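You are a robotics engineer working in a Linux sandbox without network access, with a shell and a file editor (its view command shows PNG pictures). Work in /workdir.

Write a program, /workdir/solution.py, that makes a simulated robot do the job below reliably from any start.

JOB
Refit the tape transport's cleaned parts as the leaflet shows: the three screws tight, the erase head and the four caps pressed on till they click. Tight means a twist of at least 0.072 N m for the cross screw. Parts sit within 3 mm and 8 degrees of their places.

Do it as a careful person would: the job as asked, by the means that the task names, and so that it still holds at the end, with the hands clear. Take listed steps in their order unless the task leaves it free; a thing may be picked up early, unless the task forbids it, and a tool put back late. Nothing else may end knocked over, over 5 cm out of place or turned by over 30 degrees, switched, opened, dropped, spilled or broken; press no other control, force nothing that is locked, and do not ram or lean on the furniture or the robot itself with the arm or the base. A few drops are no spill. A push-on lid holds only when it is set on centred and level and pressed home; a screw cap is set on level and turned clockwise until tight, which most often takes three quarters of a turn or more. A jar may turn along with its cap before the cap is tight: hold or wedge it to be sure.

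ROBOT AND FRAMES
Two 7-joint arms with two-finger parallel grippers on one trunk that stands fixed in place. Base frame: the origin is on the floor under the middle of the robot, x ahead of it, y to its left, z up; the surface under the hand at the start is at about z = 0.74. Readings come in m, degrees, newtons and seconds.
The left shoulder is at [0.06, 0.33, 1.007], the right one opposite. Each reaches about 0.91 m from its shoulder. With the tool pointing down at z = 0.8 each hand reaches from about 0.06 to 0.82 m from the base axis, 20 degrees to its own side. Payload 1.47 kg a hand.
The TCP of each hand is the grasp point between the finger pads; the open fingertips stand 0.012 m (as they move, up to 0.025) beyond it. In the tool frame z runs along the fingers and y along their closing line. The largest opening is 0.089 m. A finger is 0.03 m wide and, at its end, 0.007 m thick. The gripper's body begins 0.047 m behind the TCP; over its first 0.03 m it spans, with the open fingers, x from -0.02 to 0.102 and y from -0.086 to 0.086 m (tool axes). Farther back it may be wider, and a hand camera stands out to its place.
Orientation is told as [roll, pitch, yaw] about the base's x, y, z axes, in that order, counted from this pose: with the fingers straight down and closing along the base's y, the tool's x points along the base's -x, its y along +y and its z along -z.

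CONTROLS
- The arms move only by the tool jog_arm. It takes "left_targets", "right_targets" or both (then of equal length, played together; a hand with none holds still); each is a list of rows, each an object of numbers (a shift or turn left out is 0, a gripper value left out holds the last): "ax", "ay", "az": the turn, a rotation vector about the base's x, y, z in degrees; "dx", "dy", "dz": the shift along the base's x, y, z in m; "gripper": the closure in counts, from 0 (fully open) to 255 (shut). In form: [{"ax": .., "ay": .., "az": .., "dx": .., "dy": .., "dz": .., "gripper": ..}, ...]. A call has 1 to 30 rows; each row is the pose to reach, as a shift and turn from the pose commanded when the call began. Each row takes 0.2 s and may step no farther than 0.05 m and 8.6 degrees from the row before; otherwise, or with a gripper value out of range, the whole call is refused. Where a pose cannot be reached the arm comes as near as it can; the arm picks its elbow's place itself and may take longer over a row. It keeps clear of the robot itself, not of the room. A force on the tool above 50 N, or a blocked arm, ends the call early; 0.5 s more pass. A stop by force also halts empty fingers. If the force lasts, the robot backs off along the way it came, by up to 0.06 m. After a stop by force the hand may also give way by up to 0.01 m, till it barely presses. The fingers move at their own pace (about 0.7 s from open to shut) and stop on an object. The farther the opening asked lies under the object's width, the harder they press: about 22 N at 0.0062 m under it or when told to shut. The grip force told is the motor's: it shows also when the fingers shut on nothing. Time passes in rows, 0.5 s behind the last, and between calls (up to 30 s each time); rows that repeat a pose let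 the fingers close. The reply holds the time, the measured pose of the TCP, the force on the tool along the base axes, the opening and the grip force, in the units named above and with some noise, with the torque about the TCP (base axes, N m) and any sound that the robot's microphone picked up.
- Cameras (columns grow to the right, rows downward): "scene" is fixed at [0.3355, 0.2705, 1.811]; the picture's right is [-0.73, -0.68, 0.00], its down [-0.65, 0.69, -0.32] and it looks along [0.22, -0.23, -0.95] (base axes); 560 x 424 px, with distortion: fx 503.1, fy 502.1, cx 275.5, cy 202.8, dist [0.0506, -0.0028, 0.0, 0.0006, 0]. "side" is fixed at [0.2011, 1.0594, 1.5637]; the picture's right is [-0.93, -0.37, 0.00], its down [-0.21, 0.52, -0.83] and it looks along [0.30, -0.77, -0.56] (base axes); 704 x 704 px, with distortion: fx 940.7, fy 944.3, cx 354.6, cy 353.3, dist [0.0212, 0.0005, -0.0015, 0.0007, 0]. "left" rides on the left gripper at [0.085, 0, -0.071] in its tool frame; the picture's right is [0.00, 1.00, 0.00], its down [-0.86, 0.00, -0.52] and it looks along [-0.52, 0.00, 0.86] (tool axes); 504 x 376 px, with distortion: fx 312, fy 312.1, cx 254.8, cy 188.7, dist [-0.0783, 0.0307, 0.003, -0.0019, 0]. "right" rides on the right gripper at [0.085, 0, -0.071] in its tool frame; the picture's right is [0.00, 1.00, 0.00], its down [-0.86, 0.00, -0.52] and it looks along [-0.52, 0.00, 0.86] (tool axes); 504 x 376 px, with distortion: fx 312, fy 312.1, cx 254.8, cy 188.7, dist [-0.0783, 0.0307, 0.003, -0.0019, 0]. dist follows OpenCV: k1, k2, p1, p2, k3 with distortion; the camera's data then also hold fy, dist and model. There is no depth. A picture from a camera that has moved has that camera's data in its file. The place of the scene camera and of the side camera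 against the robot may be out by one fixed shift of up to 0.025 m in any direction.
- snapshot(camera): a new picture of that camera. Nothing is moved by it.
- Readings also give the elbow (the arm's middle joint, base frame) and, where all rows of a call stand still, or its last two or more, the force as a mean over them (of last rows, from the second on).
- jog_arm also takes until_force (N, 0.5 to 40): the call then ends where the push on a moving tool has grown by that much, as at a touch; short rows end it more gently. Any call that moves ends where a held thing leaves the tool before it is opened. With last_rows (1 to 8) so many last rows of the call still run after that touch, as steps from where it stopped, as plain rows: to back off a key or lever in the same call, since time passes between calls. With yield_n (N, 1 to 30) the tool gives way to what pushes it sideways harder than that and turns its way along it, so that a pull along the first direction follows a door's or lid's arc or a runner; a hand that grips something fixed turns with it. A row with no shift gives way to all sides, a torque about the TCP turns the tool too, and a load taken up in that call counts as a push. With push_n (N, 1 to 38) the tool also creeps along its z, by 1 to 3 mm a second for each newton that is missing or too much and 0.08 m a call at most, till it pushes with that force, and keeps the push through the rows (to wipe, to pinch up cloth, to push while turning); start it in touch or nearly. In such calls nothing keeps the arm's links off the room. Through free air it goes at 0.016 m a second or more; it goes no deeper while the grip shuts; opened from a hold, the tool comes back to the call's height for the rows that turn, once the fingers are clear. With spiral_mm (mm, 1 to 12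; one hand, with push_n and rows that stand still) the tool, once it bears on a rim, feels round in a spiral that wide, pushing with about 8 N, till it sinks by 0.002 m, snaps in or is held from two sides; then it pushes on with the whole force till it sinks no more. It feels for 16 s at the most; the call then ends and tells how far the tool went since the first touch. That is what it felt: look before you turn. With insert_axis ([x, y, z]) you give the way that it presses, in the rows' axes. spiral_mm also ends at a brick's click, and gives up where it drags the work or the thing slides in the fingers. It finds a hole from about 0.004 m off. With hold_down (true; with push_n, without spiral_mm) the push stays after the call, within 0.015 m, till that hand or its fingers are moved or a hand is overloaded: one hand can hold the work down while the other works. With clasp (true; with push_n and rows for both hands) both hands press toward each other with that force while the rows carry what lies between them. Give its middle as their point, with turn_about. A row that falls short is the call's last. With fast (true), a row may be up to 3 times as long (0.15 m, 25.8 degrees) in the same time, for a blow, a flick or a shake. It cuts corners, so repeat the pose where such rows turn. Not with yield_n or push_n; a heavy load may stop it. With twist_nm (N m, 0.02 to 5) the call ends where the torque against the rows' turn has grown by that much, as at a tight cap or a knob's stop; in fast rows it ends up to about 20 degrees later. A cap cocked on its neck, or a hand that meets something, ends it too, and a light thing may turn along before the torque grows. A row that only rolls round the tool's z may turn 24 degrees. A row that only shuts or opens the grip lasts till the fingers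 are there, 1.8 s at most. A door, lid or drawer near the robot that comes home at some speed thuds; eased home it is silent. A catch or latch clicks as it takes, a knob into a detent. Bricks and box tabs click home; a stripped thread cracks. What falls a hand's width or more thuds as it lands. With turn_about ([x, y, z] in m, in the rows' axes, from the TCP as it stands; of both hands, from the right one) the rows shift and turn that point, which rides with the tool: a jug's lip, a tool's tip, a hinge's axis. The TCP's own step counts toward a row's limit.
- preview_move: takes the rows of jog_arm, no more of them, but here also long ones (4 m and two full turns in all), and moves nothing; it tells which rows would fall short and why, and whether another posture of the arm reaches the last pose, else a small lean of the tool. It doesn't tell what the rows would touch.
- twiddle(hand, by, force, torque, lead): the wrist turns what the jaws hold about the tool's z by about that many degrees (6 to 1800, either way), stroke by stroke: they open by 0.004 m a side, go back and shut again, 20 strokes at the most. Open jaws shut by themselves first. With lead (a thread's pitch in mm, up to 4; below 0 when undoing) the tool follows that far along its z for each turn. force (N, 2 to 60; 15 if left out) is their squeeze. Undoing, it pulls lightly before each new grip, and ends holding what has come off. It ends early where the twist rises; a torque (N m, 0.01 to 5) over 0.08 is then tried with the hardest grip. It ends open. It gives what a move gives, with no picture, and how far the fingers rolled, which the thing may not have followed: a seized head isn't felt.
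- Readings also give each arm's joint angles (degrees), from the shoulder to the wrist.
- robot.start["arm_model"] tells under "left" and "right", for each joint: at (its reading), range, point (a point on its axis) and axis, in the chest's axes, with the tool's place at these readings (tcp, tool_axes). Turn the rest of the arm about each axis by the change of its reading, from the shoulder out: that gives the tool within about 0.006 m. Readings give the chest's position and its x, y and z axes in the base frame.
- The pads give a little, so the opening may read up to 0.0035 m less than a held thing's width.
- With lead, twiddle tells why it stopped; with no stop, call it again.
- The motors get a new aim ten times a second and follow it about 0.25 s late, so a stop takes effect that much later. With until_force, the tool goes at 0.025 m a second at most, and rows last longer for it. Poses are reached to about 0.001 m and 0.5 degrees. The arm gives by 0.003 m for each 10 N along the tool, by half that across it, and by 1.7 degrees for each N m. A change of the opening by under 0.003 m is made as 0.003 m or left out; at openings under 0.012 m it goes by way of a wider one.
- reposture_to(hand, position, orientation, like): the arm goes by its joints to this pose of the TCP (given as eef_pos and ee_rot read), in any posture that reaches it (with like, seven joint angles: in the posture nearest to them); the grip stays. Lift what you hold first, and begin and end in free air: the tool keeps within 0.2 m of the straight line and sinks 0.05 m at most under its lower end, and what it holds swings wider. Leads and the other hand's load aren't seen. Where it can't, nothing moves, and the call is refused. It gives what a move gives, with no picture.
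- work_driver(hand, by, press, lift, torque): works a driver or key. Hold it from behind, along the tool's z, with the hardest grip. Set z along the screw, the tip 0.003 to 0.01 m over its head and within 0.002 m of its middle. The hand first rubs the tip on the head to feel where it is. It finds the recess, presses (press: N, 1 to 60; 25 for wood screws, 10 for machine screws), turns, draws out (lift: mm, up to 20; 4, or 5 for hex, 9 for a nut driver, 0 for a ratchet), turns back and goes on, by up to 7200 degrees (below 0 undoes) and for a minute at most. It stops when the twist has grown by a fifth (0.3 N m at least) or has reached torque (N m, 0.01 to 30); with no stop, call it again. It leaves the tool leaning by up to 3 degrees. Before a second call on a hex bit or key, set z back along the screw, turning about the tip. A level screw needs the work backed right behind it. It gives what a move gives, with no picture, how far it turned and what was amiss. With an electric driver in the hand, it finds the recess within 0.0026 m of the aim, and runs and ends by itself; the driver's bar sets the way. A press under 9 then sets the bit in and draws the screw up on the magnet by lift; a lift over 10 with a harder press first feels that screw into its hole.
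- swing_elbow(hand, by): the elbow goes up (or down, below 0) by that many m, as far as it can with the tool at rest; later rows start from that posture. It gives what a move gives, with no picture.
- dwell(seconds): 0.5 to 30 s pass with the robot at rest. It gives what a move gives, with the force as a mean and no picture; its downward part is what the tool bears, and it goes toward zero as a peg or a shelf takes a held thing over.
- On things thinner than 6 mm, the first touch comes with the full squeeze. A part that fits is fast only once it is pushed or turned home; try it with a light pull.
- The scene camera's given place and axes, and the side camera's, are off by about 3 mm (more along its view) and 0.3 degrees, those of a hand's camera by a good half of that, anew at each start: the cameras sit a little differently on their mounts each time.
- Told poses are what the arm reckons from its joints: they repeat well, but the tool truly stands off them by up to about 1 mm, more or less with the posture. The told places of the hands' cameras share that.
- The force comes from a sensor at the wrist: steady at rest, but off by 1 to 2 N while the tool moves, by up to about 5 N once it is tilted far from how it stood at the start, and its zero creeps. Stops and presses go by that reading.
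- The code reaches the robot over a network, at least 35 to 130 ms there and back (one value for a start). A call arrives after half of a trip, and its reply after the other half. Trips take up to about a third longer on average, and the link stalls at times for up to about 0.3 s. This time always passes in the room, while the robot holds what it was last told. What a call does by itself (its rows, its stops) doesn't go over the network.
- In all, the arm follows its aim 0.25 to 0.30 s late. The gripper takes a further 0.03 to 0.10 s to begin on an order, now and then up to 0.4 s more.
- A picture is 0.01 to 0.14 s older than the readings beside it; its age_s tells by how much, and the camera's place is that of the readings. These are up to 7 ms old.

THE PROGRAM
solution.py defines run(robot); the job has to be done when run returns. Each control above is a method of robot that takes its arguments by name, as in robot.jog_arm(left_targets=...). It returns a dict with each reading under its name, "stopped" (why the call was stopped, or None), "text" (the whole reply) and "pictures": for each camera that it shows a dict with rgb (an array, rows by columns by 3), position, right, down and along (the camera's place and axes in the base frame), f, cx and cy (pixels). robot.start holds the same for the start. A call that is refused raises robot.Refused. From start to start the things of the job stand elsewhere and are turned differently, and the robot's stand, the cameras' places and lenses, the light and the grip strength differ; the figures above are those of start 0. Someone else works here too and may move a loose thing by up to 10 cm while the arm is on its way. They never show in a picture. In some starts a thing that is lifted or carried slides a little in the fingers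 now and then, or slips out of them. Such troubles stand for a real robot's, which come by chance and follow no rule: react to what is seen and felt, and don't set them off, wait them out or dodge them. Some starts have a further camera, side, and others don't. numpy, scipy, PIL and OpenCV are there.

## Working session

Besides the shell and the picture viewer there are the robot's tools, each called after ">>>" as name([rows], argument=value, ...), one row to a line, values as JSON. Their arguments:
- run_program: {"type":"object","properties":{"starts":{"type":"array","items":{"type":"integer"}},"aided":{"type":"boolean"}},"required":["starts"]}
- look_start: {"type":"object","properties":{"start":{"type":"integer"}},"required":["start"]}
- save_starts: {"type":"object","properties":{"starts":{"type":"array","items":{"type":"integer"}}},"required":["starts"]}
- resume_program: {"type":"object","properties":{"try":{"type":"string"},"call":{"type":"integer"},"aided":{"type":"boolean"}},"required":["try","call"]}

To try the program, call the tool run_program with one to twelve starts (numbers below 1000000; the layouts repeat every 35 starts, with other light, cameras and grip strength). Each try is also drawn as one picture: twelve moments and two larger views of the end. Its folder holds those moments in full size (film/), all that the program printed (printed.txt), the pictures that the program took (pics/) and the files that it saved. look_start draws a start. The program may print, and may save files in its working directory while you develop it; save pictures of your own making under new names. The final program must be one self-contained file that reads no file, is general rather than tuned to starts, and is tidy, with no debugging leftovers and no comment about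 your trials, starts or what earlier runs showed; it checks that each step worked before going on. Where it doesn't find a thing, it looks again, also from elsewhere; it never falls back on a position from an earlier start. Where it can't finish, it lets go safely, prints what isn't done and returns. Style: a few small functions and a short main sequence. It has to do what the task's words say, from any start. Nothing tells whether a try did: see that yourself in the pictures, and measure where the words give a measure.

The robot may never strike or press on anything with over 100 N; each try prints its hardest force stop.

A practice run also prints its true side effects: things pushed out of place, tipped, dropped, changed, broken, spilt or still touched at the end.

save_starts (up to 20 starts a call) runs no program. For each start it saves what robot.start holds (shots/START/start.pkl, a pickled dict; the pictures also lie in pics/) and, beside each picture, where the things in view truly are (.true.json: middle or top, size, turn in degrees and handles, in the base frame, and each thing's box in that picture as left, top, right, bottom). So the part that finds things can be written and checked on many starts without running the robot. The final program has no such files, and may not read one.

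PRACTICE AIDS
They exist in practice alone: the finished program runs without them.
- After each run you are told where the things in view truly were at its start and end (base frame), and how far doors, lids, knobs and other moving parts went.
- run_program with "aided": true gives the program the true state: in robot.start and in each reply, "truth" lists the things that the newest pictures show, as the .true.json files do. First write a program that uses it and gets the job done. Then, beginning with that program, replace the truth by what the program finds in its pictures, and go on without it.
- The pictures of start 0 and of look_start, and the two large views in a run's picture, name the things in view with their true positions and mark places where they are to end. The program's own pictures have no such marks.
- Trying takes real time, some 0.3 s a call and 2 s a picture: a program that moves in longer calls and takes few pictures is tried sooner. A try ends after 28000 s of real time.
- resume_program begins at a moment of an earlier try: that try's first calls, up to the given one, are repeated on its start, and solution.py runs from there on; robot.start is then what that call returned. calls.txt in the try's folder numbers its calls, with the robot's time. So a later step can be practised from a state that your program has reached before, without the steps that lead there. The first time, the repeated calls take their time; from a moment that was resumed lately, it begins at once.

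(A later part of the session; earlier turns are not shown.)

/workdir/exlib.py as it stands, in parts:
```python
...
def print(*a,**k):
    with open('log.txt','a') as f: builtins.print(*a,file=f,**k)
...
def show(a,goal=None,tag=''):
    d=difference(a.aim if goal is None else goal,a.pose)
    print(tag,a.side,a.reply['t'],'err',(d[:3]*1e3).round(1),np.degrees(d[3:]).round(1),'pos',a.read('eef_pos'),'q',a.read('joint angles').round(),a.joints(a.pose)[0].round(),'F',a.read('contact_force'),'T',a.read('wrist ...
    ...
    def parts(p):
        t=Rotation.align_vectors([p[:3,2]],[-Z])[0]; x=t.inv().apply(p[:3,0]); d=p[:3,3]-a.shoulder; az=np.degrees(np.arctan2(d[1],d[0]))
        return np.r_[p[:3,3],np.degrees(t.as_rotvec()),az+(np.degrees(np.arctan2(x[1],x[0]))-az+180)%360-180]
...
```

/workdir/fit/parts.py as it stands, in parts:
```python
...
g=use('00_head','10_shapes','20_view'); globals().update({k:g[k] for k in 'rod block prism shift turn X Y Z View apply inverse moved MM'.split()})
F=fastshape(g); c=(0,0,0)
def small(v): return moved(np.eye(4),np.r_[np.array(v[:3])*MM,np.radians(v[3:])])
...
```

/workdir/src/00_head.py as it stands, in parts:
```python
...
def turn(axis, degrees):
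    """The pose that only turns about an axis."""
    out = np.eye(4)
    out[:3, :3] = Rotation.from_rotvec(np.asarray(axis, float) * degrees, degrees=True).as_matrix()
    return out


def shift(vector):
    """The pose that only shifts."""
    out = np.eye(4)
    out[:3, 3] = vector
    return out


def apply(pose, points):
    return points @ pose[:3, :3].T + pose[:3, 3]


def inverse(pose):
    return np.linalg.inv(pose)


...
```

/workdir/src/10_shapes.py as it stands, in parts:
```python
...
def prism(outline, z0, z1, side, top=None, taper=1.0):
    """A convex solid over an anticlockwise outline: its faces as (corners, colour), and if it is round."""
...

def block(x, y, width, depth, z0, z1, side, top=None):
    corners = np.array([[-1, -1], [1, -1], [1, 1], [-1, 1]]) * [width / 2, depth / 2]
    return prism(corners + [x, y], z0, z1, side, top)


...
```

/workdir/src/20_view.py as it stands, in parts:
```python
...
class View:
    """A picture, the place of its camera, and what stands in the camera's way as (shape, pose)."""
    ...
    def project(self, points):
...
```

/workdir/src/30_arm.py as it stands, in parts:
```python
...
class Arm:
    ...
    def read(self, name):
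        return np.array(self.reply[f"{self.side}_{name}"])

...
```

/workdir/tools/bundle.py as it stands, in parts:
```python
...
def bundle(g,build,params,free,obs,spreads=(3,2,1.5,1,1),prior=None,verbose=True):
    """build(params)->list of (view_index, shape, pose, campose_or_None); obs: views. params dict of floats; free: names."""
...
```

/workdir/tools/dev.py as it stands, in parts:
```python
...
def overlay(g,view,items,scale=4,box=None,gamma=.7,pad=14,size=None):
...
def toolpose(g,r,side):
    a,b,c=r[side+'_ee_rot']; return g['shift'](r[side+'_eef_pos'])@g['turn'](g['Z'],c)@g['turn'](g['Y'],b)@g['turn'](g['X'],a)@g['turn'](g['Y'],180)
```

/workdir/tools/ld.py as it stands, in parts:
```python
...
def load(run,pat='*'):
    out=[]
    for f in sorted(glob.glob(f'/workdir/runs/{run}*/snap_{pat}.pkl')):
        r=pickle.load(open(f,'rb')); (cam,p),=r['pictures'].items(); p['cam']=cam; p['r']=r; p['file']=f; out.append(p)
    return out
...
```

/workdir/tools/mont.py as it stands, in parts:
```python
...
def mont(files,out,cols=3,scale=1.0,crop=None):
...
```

View /workdir/v/a.png

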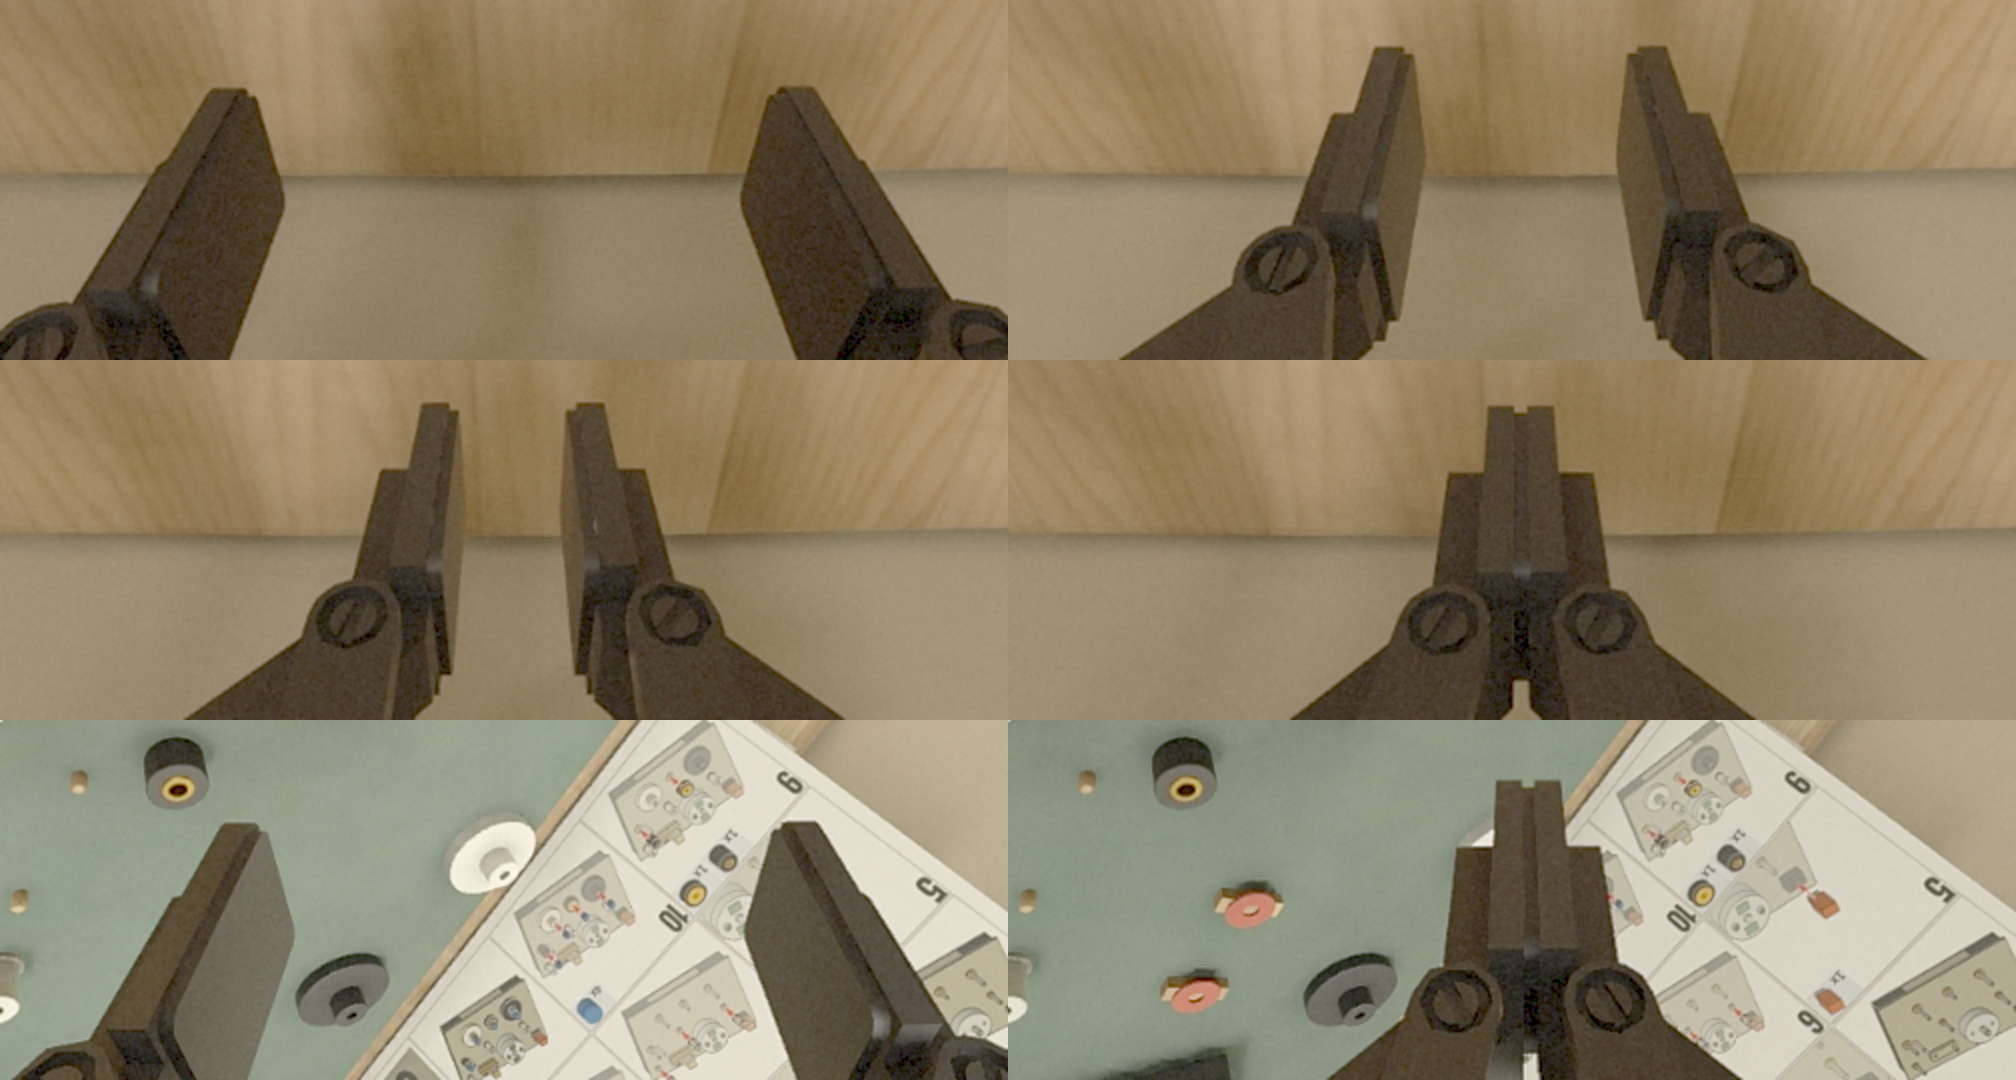

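View /workdir/v/b.png

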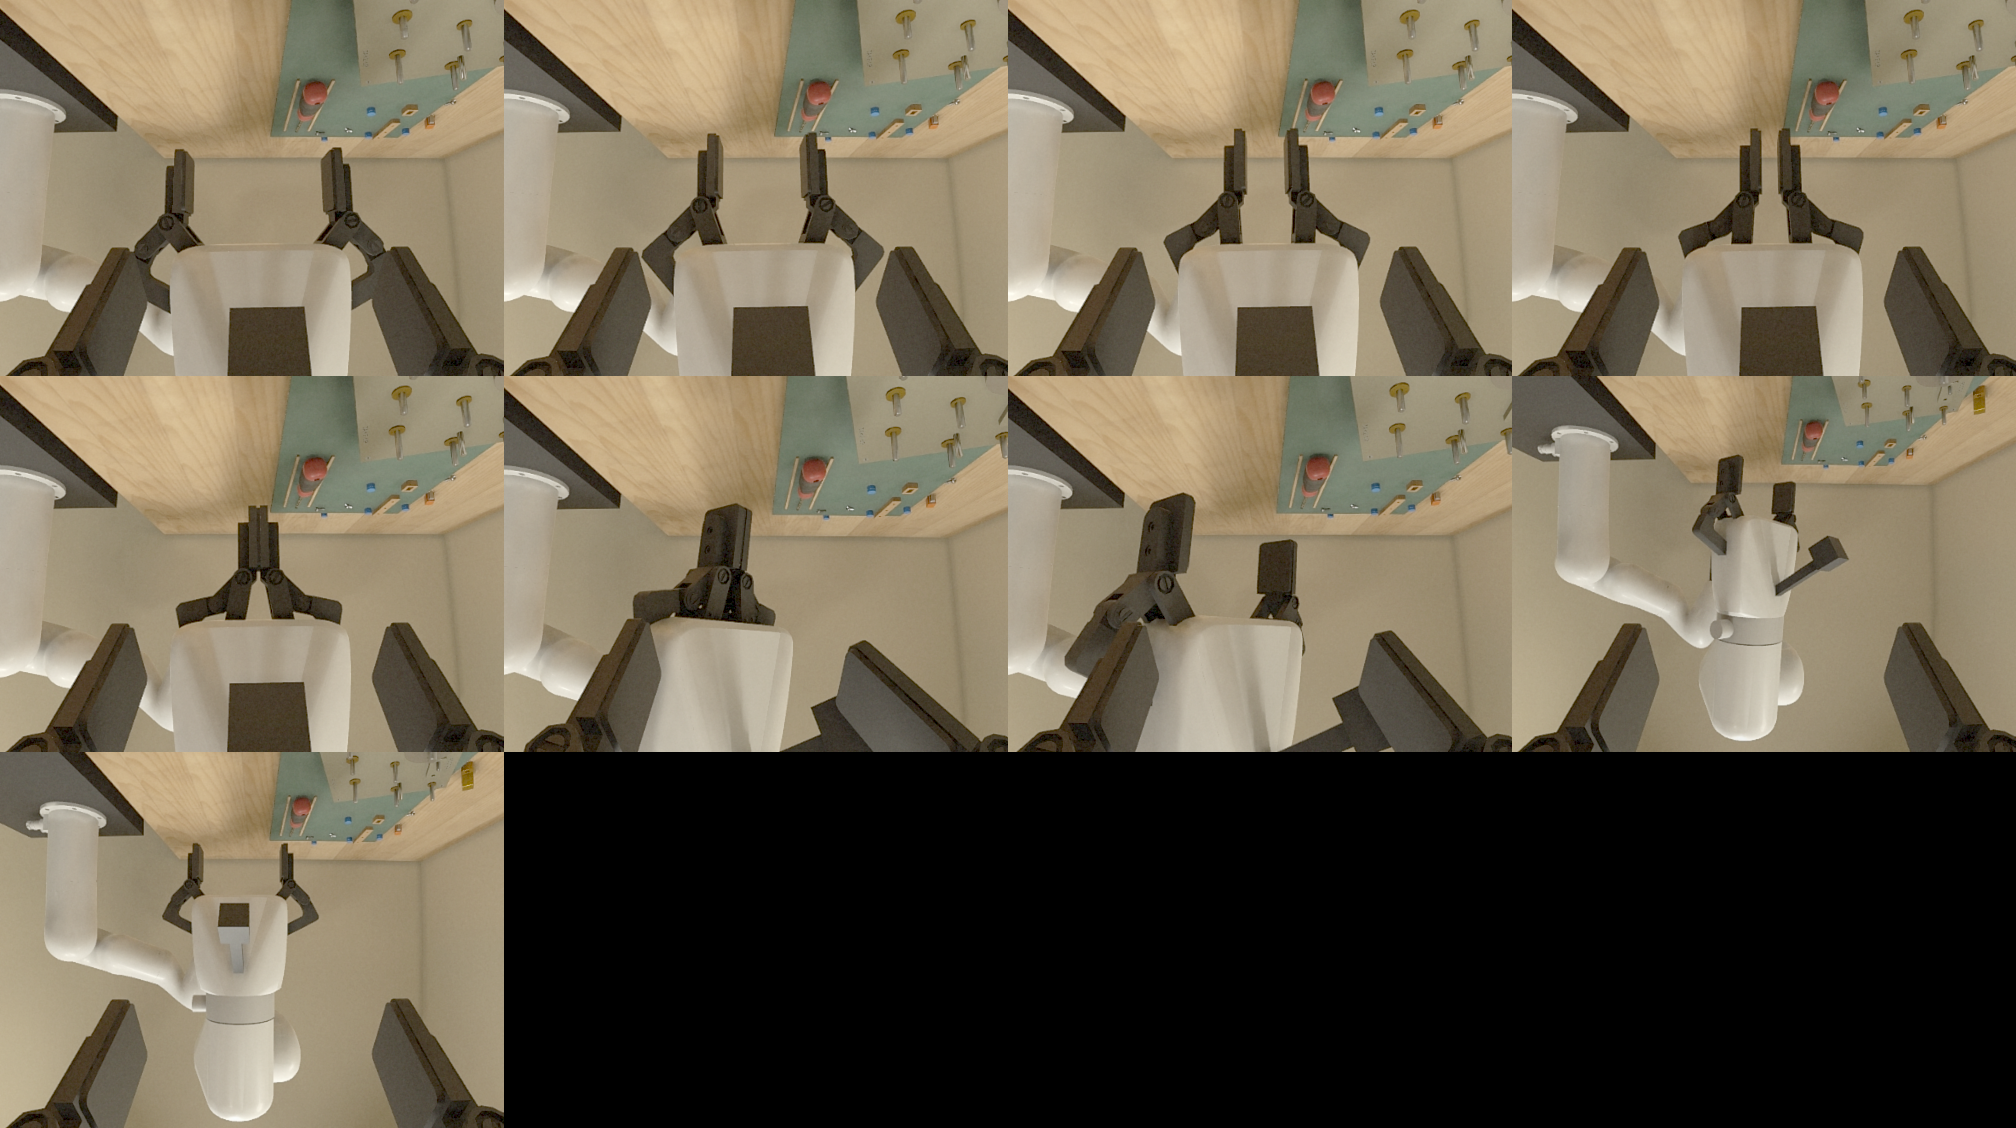

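```bash
cd /workdir; python - <<'E'
s=open('src/10_shapes.py').read()
s=s.replace('''def block(x, y, width, depth, z0, z1, side, top=None):
    corners = np.array([[-1, -1], [1, -1], [1, 1], [-1, 1]]) * [width / 2, depth / 2]
    return prism(corners + [x, y], z0, z1, side, top)
''','''def block(x, y, width, depth, z0, z1, side, top=None, rounding=0):
    signs = np.array([[1, 1], [-1, 1], [-1, -1], [1, -1]])
    bends = np.radians(np.arange(4)[:, None] * 90 + (np.linspace(0, 90, 4) if rounding else [0]))
    corners = (signs * [width / 2 - rounding, depth / 2 - rounding])[:, None]
    outline = corners + rounding * np.stack([np.cos(bends), np.sin(bends)], -1)
    return prism(outline.reshape(-1, 2) + [x, y], z0, z1, side, top)


def placed(pose, solids):
    return [[(apply(pose, corners), colour) for corners, colour in solid] for solid in solids]
''')
open('src/10_shapes.py','w').write(s)
E
cat > fit/ch3.py <<'E'
exec(open('/workdir/fit/ch.py').read().split("if __name__")[0])
p=pickle.load(open('/workdir/fit/ch2.pkl','rb'))
fx=dict(dx=-20,dy=42,hx=18,ax=48,ay=58,px=31,ox=64,ex=-95,ey=56,sux=-58,suy=-47,idx=0,idy=-47,tax=58,tay=-47,g1x=-72,g1y=12,g2x=28,g2y=6,g3x=100,g3y=62,pix=99,piy=12,z=778)
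p.update(fx); free=[k for k in p if k not in fx]
p,sd=bundle(g,build,p,free,V,(1.5,1,1,.8,.8),prior); show(p,sd,[k for k in sd if not k.startswith('v')])
E
python fit/ch3.py
cat > fit/fing.py <<'E'
exec(open('/workdir/fit/parts.py').read().split("if __name__")[0])
placed=g['placed']
def tip(w): return np.sqrt(.055**2-(w/2-.009)**2)-.030
PR=load('008_start0','*ownR'); PL=load('007_start0','*ownL')
for P in (PR,PL):
    for p in P[1::2]: print((inverse(p['r']['tool'])@View(p).pose)[:3].ravel())
NOM=np.eye(4); 
E
python fit/fing.py
```

```text
n 16163 mad 0.202 quality 0.549
x=617.45  y=-58.57  yaw=-69.34  rx=0.05  ry=-0.00  W=238.82  D=168.90  ch=0.57  dr=28.86  dh=15.87  sr=4.86  sh=16.28  hr=2.44  aw=47.86  ad=17.83  ah=5.90  pr=2.50  ph=6.93  or_=2.42  ew=23.81  ed=17.88  eh=9.96  iw=14.50  id_=8.50  cx=84.57  cy=15.92  cr=2.88  chh=25.02  kx=110.12  ky=76.62  kr=2.81  suR=8.23  suh=32.68  sur=2.89  idR=8.23  idh=20.77  idr=2.90  taR=8.22  tah=32.77  tar=2.92  g1R=6.23  g1h=25.23  g1r=2.91  g2R=6.24  g2h=25.21  g2r=2.90  g3R=6.23  g3h=25.26  g3r=2.87  piR=8.26  pih=28.60  pir=2.96  m0=-0.18  m1=-0.26  m2=1.45  m3=0.05  m4=-0.07  m5=0.11
[ 0.     -0.8566 -0.516   0.0851  1.     -0.0004  0.0008  0.0001 -0.0009 -0.516   0.8566 -0.0707]
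[ 0.     -0.8566 -0.516   0.0851  1.     -0.0004  0.0008  0.0001 -0.0009 -0.516   0.8566 -0.0707]
[ 0.     -0.8566 -0.516   0.0851  1.     -0.0004  0.0008  0.0001 -0.0009 -0.516   0.8566 -0.0707]
[-0.001  -0.8556 -0.5176  0.0854  1.0001 -0.0013  0.0003 -0.0008 -0.0009 -0.5177  0.8556 -0.0709]
[-0.001  -0.8556 -0.5176  0.0854  1.0001 -0.0013  0.0002 -0.0008 -0.0009 -0.5176  0.8557 -0.0709]
[-0.001  -0.8556 -0.5176  0.0854  1.0001 -0.0013  0.0003 -0.0008 -0.0008 -0.5177  0.8556 -0.0708]
```

```bash
cd /workdir; cat > /tmp/a.py <<'E'
exec(open('/workdir/fit/parts.py').read().split("if __name__")[0])
NOM=np.eye(4); NOM[:3,3]=[.085,0,-.071]; a=np.radians(31.1); NOM[:3,:3]=np.array([[0,1,0],[-np.cos(a),0,-np.sin(a)],[-np.sin(a),0,np.cos(a)]]).T
for run in ('007_start0','008_start0'):
    for p in load(run)[:34:2]:
        d=g['difference'](NOM,inverse(p['r']['tool'])@View(p).pose); print(p['cam'],p['file'][-14:],(d[:3]*1e3).round(1),np.degrees(d[3:]).round(2),p['age_s'],p['position'])
for s in range(8):
    r=pickle.load(open(f'shots/{s}/start.pkl','rb'))
    for side in('left','right'):
        d=g['difference'](NOM,inverse(toolpose(g,r,side))@View(r['pictures'][side]).pose); print(s,side,(d[:3]*1e3).round(1),np.degrees(d[3:]).round(2))
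E
python /tmp/a.py
```

```text
left p_000_drum.pkl [-0.6  0.5  0.5] [ 0.1   0.   -0.02] 0.028 [0.6725 0.4231 0.8755]
left p_002_drum.pkl [ 0.9 -1.3  0.7] [-0.01  0.02  0.04] 0.027 [0.487  0.4857 0.8316]
left p_004_drum.pkl [-0.5  0.5  0.1] [ 0.08 -0.02  0.03] 0.045 [0.6122 0.4233 0.9066]
left _006_idler.pkl [-0.  -0.8  0.6] [-0.07 -0.02  0.05] 0.045 [0.6046 0.4295 0.8292]
left _008_idler.pkl [2.4 0.7 0.5] [-0.11 -0.01  0.07] 0.039 [0.5067 0.2602 0.8292]
left _010_pinch.pkl [-0.2 -0.2  0.4] [-0.06 -0.    0.05] 0.028 [0.5546 0.369  0.8343]
left _012_pinch.pkl [ 0.9 -0.5  0.5] [-0.09 -0.05  0.08] 0.027 [0.4575 0.3135 0.8345]
left _014_guide.pkl [-0.1 -1.2  0.7] [ 0.    0.05 -0.01] 0.033 [0.4896 0.3969 0.8136]
left _016_guide.pkl [ 0.5 -0.8  0.4] [-0.04 -0.04  0.11] 0.051 [0.3825 0.3342 0.8141]
left 018_washer.pkl [-0.2 -0.8  0.7] [-0.04 -0.01  0.04] 0.037 [0.6123 0.312  0.8224]
left 020_washer.pkl [ 0.6 -0.6  0. ] [-0.08 -0.07  0.08] 0.028 [0.5064 0.2507 0.8228]
left 022_supply.pkl [ 0.2 -0.8  0.6] [-0.02 -0.02  0.09] 0.045 [0.622  0.2252 0.8436]
left 024_takeup.pkl [-0.2 -1.   0.7] [-0.05 -0.03 -0.02] 0.036 [0.7204 0.3213 0.8876]
left 026_takeup.pkl [0.9 0.5 0.5] [-0.01 -0.09  0.01] 0.024 [0.665  0.1619 0.8631]
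left p_028_leaf.pkl [0.9 0.1 0.4] [-0.04 -0.07  0.09] 0.054 [0.6806 0.1051 1.0091]
left p_030_ownL.pkl [ 0.4 -0.8  0.1] [-0.05 -0.08  0.06] 0.033 [0.4813 0.3972 0.966 ]
left p_032_ownL.pkl [ 0.4 -0.8  0.1] [-0.05 -0.07  0.06] 0.038 [0.4813 0.3972 0.966 ]
right ap_000_cap.pkl [ 0.4 -0.1  0.6] [ 0.04 -0.03  0.04] 0.045 [ 0.7126 -0.3375  0.864 ]
right ap_002_cap.pkl [0.4 0.  0.5] [-0.02 -0.1   0.04] 0.039 [ 0.6456 -0.4042  0.864 ]
right _004_screw.pkl [-0.1 -0.2  0.7] [ 0.1  -0.02 -0.02] 0.044 [ 0.6975 -0.4508  0.8579]
right _006_screw.pkl [ 0.2 -0.6  0.5] [ 0.01 -0.14 -0.  ] 0.05 [ 0.6331 -0.5156  0.8574]
right _008_screw.pkl [0.3 0.5 0.3] [ 0.01 -0.02  0.05] 0.037 [ 0.6532 -0.3371  0.801 ]
right p_010_rack.pkl [ 0.6  0.1 -0.1] [ 0.06  0.06 -0.01] 0.025 [ 0.7388 -0.4     0.9118]
right p_012_rack.pkl [-0.2 -0.7  0. ] [ 0.07 -0.08  0.  ] 0.034 [ 0.7074 -0.4781  0.8839]
right _014_stand.pkl [0.5 0.2 0.1] [ 0.08 -0.01  0.01] 0.03 [ 0.7352 -0.3318  0.8926]
right _016_stand.pkl [ 0.2 -0.2  0.3] [ 0.05 -0.12  0.07] 0.036 [ 0.7069 -0.4036  0.8742]
right _018_erase.pkl [ 0.   0.6 -0. ] [-0.07 -0.03  0.04] 0.047 [ 0.7394 -0.3154  0.8502]
right _020_erase.pkl [-0.9  0.   0.1] [-0.08 -0.1   0.06] 0.032 [ 0.6899 -0.3371  0.836 ]
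right 022_screwb.pkl [-0.4  0.2  1. ] [ 0.2  -0.14  0.07] 0.023 [ 0.7923 -0.3172  0.8835]
right 024_screwb.pkl [-0.6 -0.2 -0.5] [ 0.06 -0.13 -0.  ] 0.05 [ 0.7325 -0.3946  0.8463]
right _026_audio.pkl [ 0.1 -0.3  0.5] [ 0.07 -0.07  0.05] 0.036 [ 0.7422 -0.2732  0.8562]
right _028_audio.pkl [-0.4 -0.1  0.1] [-0.03 -0.01  0.04] 0.036 [ 0.6622 -0.1122  0.88  ]
right _030_audio.pkl [-0.4 -0.2  1.2] [-0.08 -0.08 -0.04] 0.038 [ 0.7864 -0.1582  0.9287]
right 032_driver.pkl [-0.   0.4  0.2] [-0.09 -0.    0.07] 0.05 [ 0.5411 -0.1861  0.9475]
0 left [ 1.  -0.4  0.3] [-0.09 -0.08  0.04]
0 right [-0.5  0.1  0.1] [-0.04 -0.11  0.01]
1 left [ 0.9 -0.4  0.8] [-0.07 -0.1   0.1 ]
1 right [-0.6 -0.2  0.3] [-0.11 -0.1   0.1 ]
2 left [-0.2 -1.   0.2] [ 0.01 -0.01  0.04]
2 right [-0.2  0.6 -0.1] [-0.02 -0.03  0.02]
3 left [-0.3  0.8  0.5] [ 0.08  0.04 -0.12]
3 right [ 0.2 -0.6  0.1] [ 0.03  0.02 -0.14]
4 left [0.8 0.8 0.6] [ 0.11 -0.04  0.01]
4 right [ 0.2 -0.5  0.1] [ 0.11 -0.07  0.07]
5 left [-0.9 -0.4  0.4] [ 0.   -0.04  0.06]
5 right [0.5 0.5 0.2] [-0.03 -0.04  0.01]
6 left [ 0.2 -1.3  0.5] [0.05 0.   0.05]
6 right [-0.2  0.5  0.1] [ 0.03 -0.03  0.06]
7 left [0.5 0.9 0.6] [-0.06 -0.06  0.03]
7 right [ 0.1 -0.6 -0.1] [-0.06  0.    0.07]
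```

```bash
cd /workdir; cat > fit/fing.py <<'E'
exec(open('/workdir/fit/parts.py').read().split("if __name__")[0])
placed=g['placed']
def tip(w): return np.sqrt(.055**2-(w/2-.009)**2)-.030
PR=load('008_start0','*ownR'); PL=load('007_start0','*ownL')
NOM=np.eye(4); NOM[:3,3]=[.085,0,-.071]; a=np.radians(31.1); NOM[:3,:3]=np.array([[0,1,0],[-np.cos(a),0,-np.sin(a)],[-np.sin(a),0,np.cos(a)]]).T
P=PR[:5]+PL[:5]; V=[View(p) for p in P]
def shows(s,pts,border=3):
    u,v=s.project(pts).T; return (u>3)&(u<500)&(v>3)&(v<372)
for v in V: v.shows=types.MethodType(shows,v)
geo=dict(pw=30,pi=1,pl=38,pt=1.7,p0=0,pr=2,w=32,l=40,t=6.5,r=2,rw=16,rz=5,rt=12,rr=2)
def solids(p):
    # finger frame: x across, y along the finger (0 at its end, + toward the body), z outward
    return [block(0,p.pi+p.pl/2,p.pw,p.pl,p.p0,p.pt,c,rounding=p.pr),block(0,p.l/2,p.w,p.l,p.pt,p.t,c,rounding=p.r),block(0,p.rz+15,p.rw,30,p.t-1,p.rt,c,rounding=p.rr)]
@functools.lru_cache(4)
def shape(t): return F(solids(types.SimpleNamespace(**dict(zip(geo,t)))),edge_gap=1.03)
p=dict(geo)
for s in 'RL':
    for k in range(6): p[s+str(k)]=0
p.update(R3=.05,R4=-.07,R5=.11,L0=-1.2,L1=-1.9,L2=0)
def build(p):
    sh=shape(tuple(p[k] for k in geo)); out=[]
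    for i,q in enumerate(P):
        w=q['r']['width']; s='R' if i<5 else 'L'; M=NOM@small([p[s+str(k)] for k in range(6)])
        for a in (0,180): out.append((i,sh,turn(Z,a)@shift([0,w/2,tip(w)])@turn(X,-90),M))
    return out
prior={s+str(k):2 if k<3 else (.02 if s=='R' else .25) for s in 'RL' for k in range(6)}
p,sd=bundle(g,build,p,[s+str(k) for s in 'RL' for k in range(3)],V,(5,4,3,2),prior); show(p,sd)
p,sd=bundle(g,build,p,[k for k in p if k not in('pl','l')],V,(3,2,1.5,1,1,.8,.8),prior); show(p,sd)
it=build(p); mont([overlay(g,V[i],[x[1:3] for x in it[2*i:2*i+2]],3.5,b,.45) for i,b in((0,(0,220,290,376)),(2,(110,200,400,356)),(4,(110,200,400,356)),(5,(0,220,290,376)),(6,(110,200,400,356)),(8,(110,200,400,356)))],'/workdir/v/a.png',2)
E
python fit/fing.py
```

```text
n 7289 mad 0.583 quality 0.332
R0=-0.27  R1=1.26  R2=0.54  L0=-1.89  L1=-1.86  L2=-0.67
n 7939 mad 0.189 quality 0.438
pw=29.25  pi=0.79  pt=1.94  p0=-0.02  pr=3.58  w=31.82  t=6.89  r=3.91  rw=15.51  rz=2.24  rt=13.88  rr=-0.57  R0=-0.27  R1=0.67  R2=0.30  R3=0.05  R4=-0.07  R5=0.12  L0=-1.89  L1=-1.88  L2=-1.09  L3=0.20  L4=0.04  L5=0.13
```

View /workdir/v/a.png

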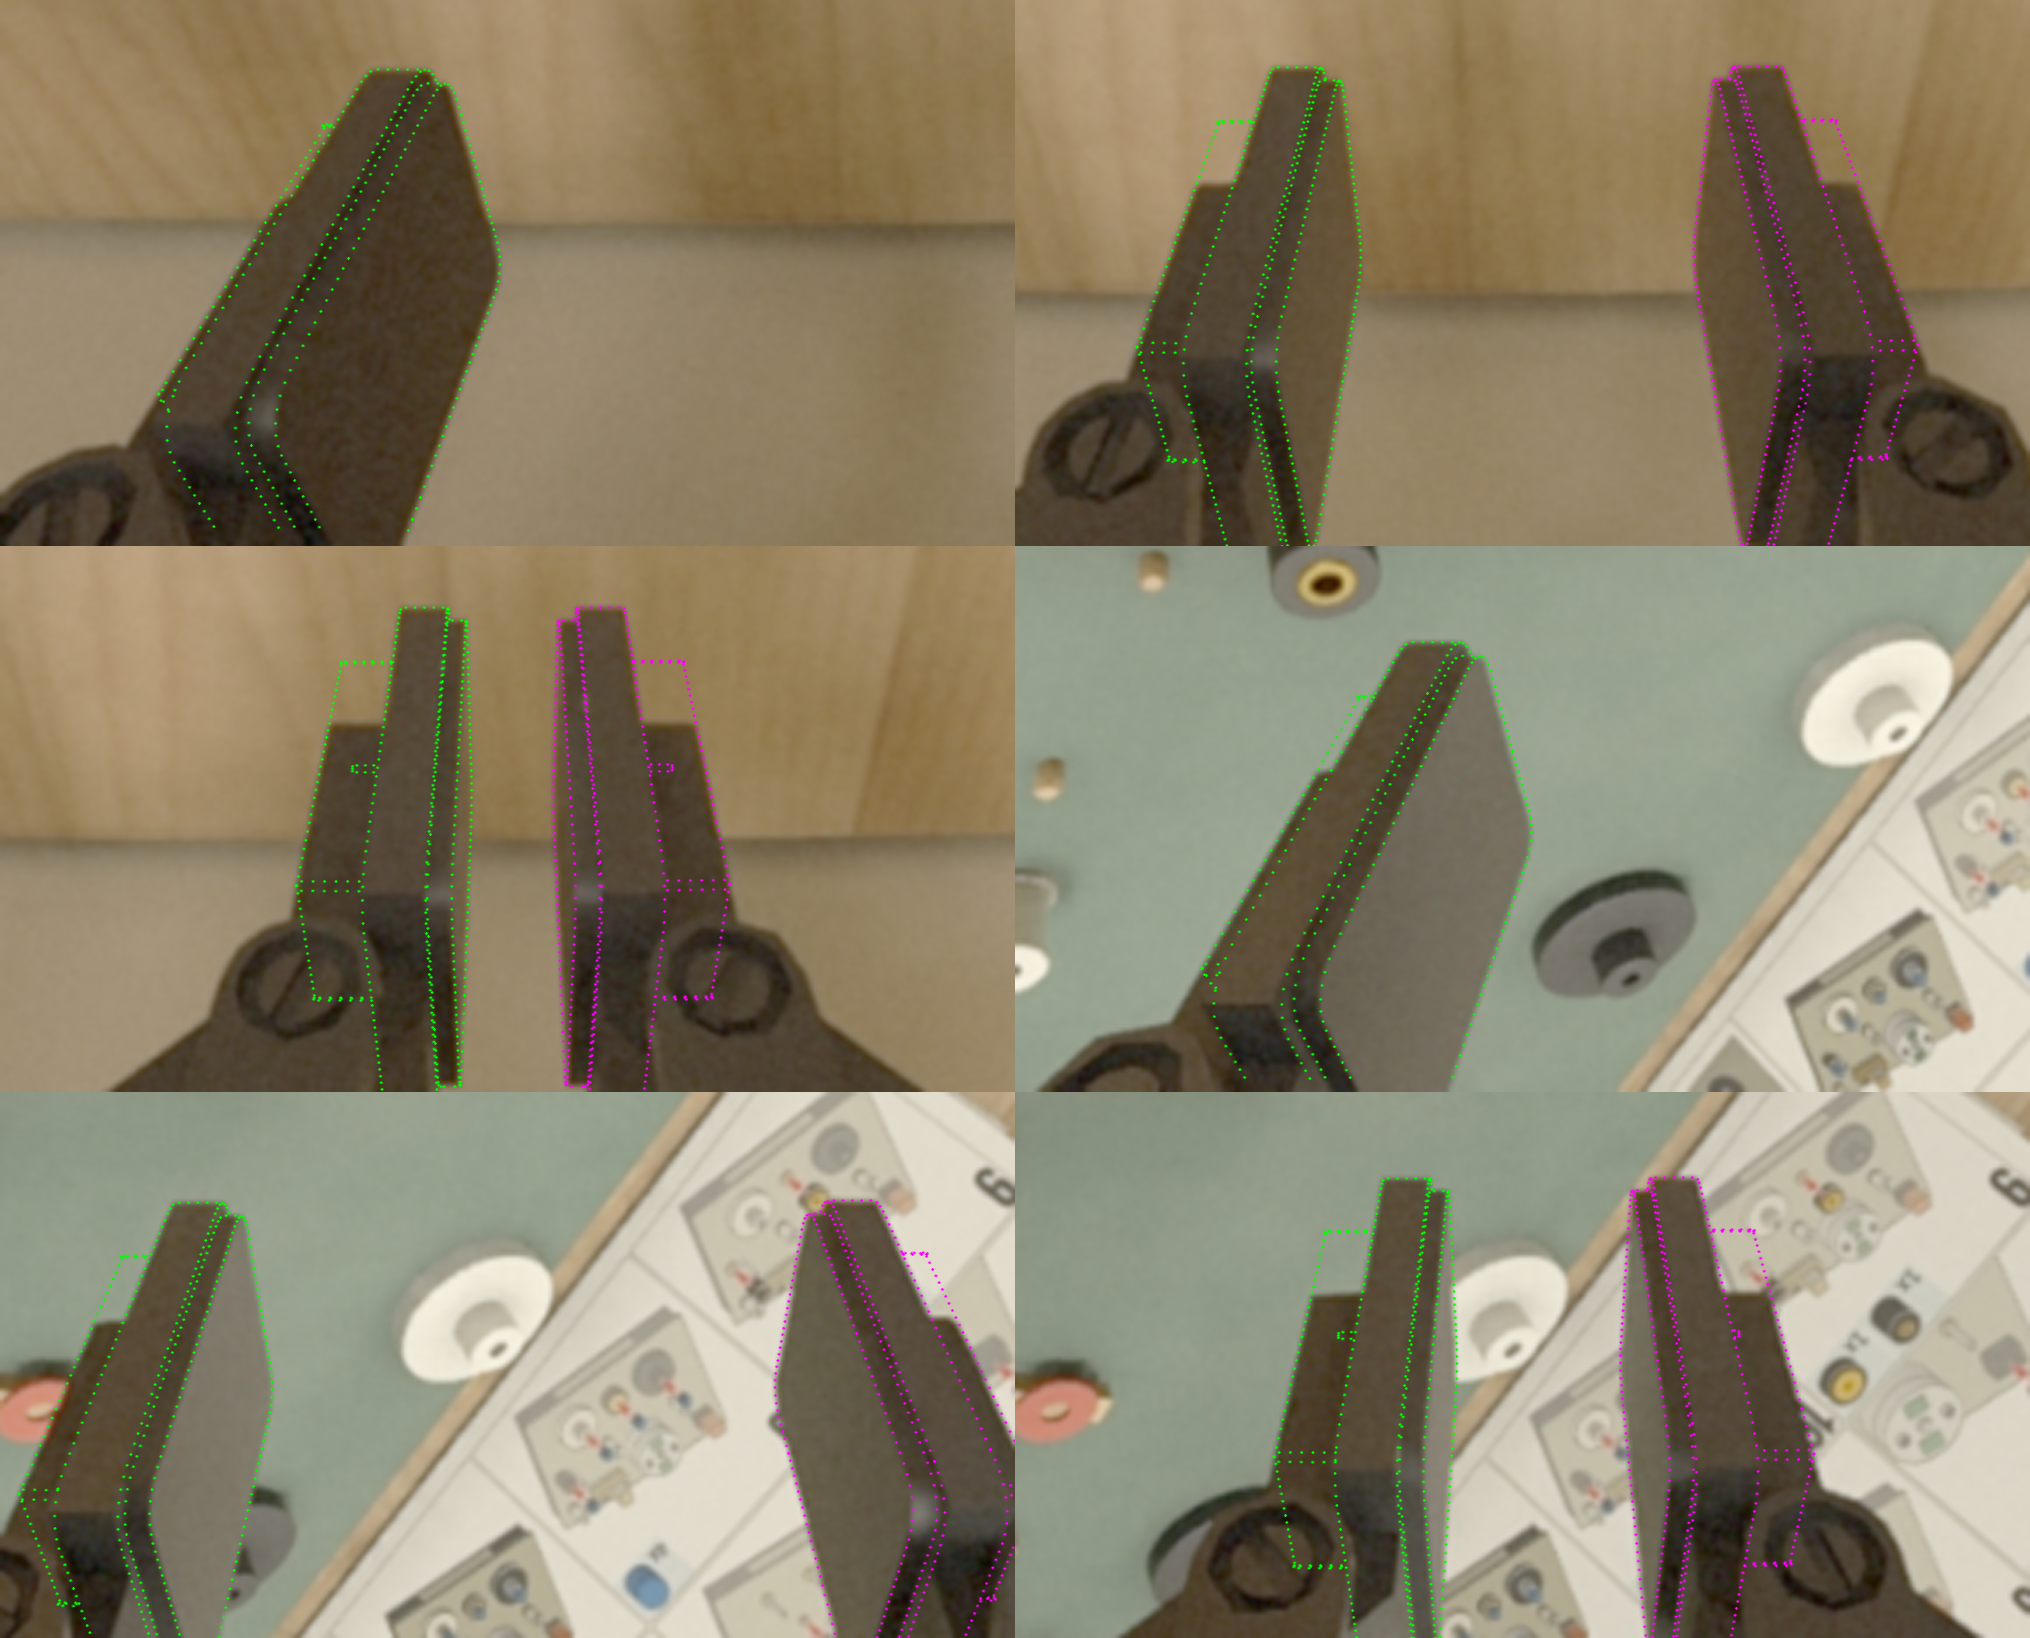

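```bash
cd /workdir; sed -i 's/pr=2,w=32,l=40,t=6.5,r=2,rw=16,rz=5,rt=12,rr=2/pr=3,w=32,l=40,t=7,r=4,rw=16,rz=10,rt=13.8/; s/,c,rounding=p.rr)/,c)/; s/pt=1.7/pt=2/; s/p.rz+15,p.rw,30/p.rz+12,p.rw,24/' fit/fing.py; python fit/fing.py
```

```text
n 7475 mad 0.385 quality 0.423
R0=-0.27  R1=0.65  R2=0.08  L0=-1.90  L1=-2.31  L2=-1.20
n 7368 mad 0.182 quality 0.474
pw=29.25  pi=0.79  pt=1.94  p0=-0.02  pr=3.58  w=31.83  t=6.89  r=3.92  rw=15.63  rz=11.63  rt=13.86  R0=-0.27  R1=0.67  R2=0.30  R3=0.05  R4=-0.07  R5=0.11  L0=-1.89  L1=-1.94  L2=-1.06  L3=0.17  L4=0.05  L5=0.14
```

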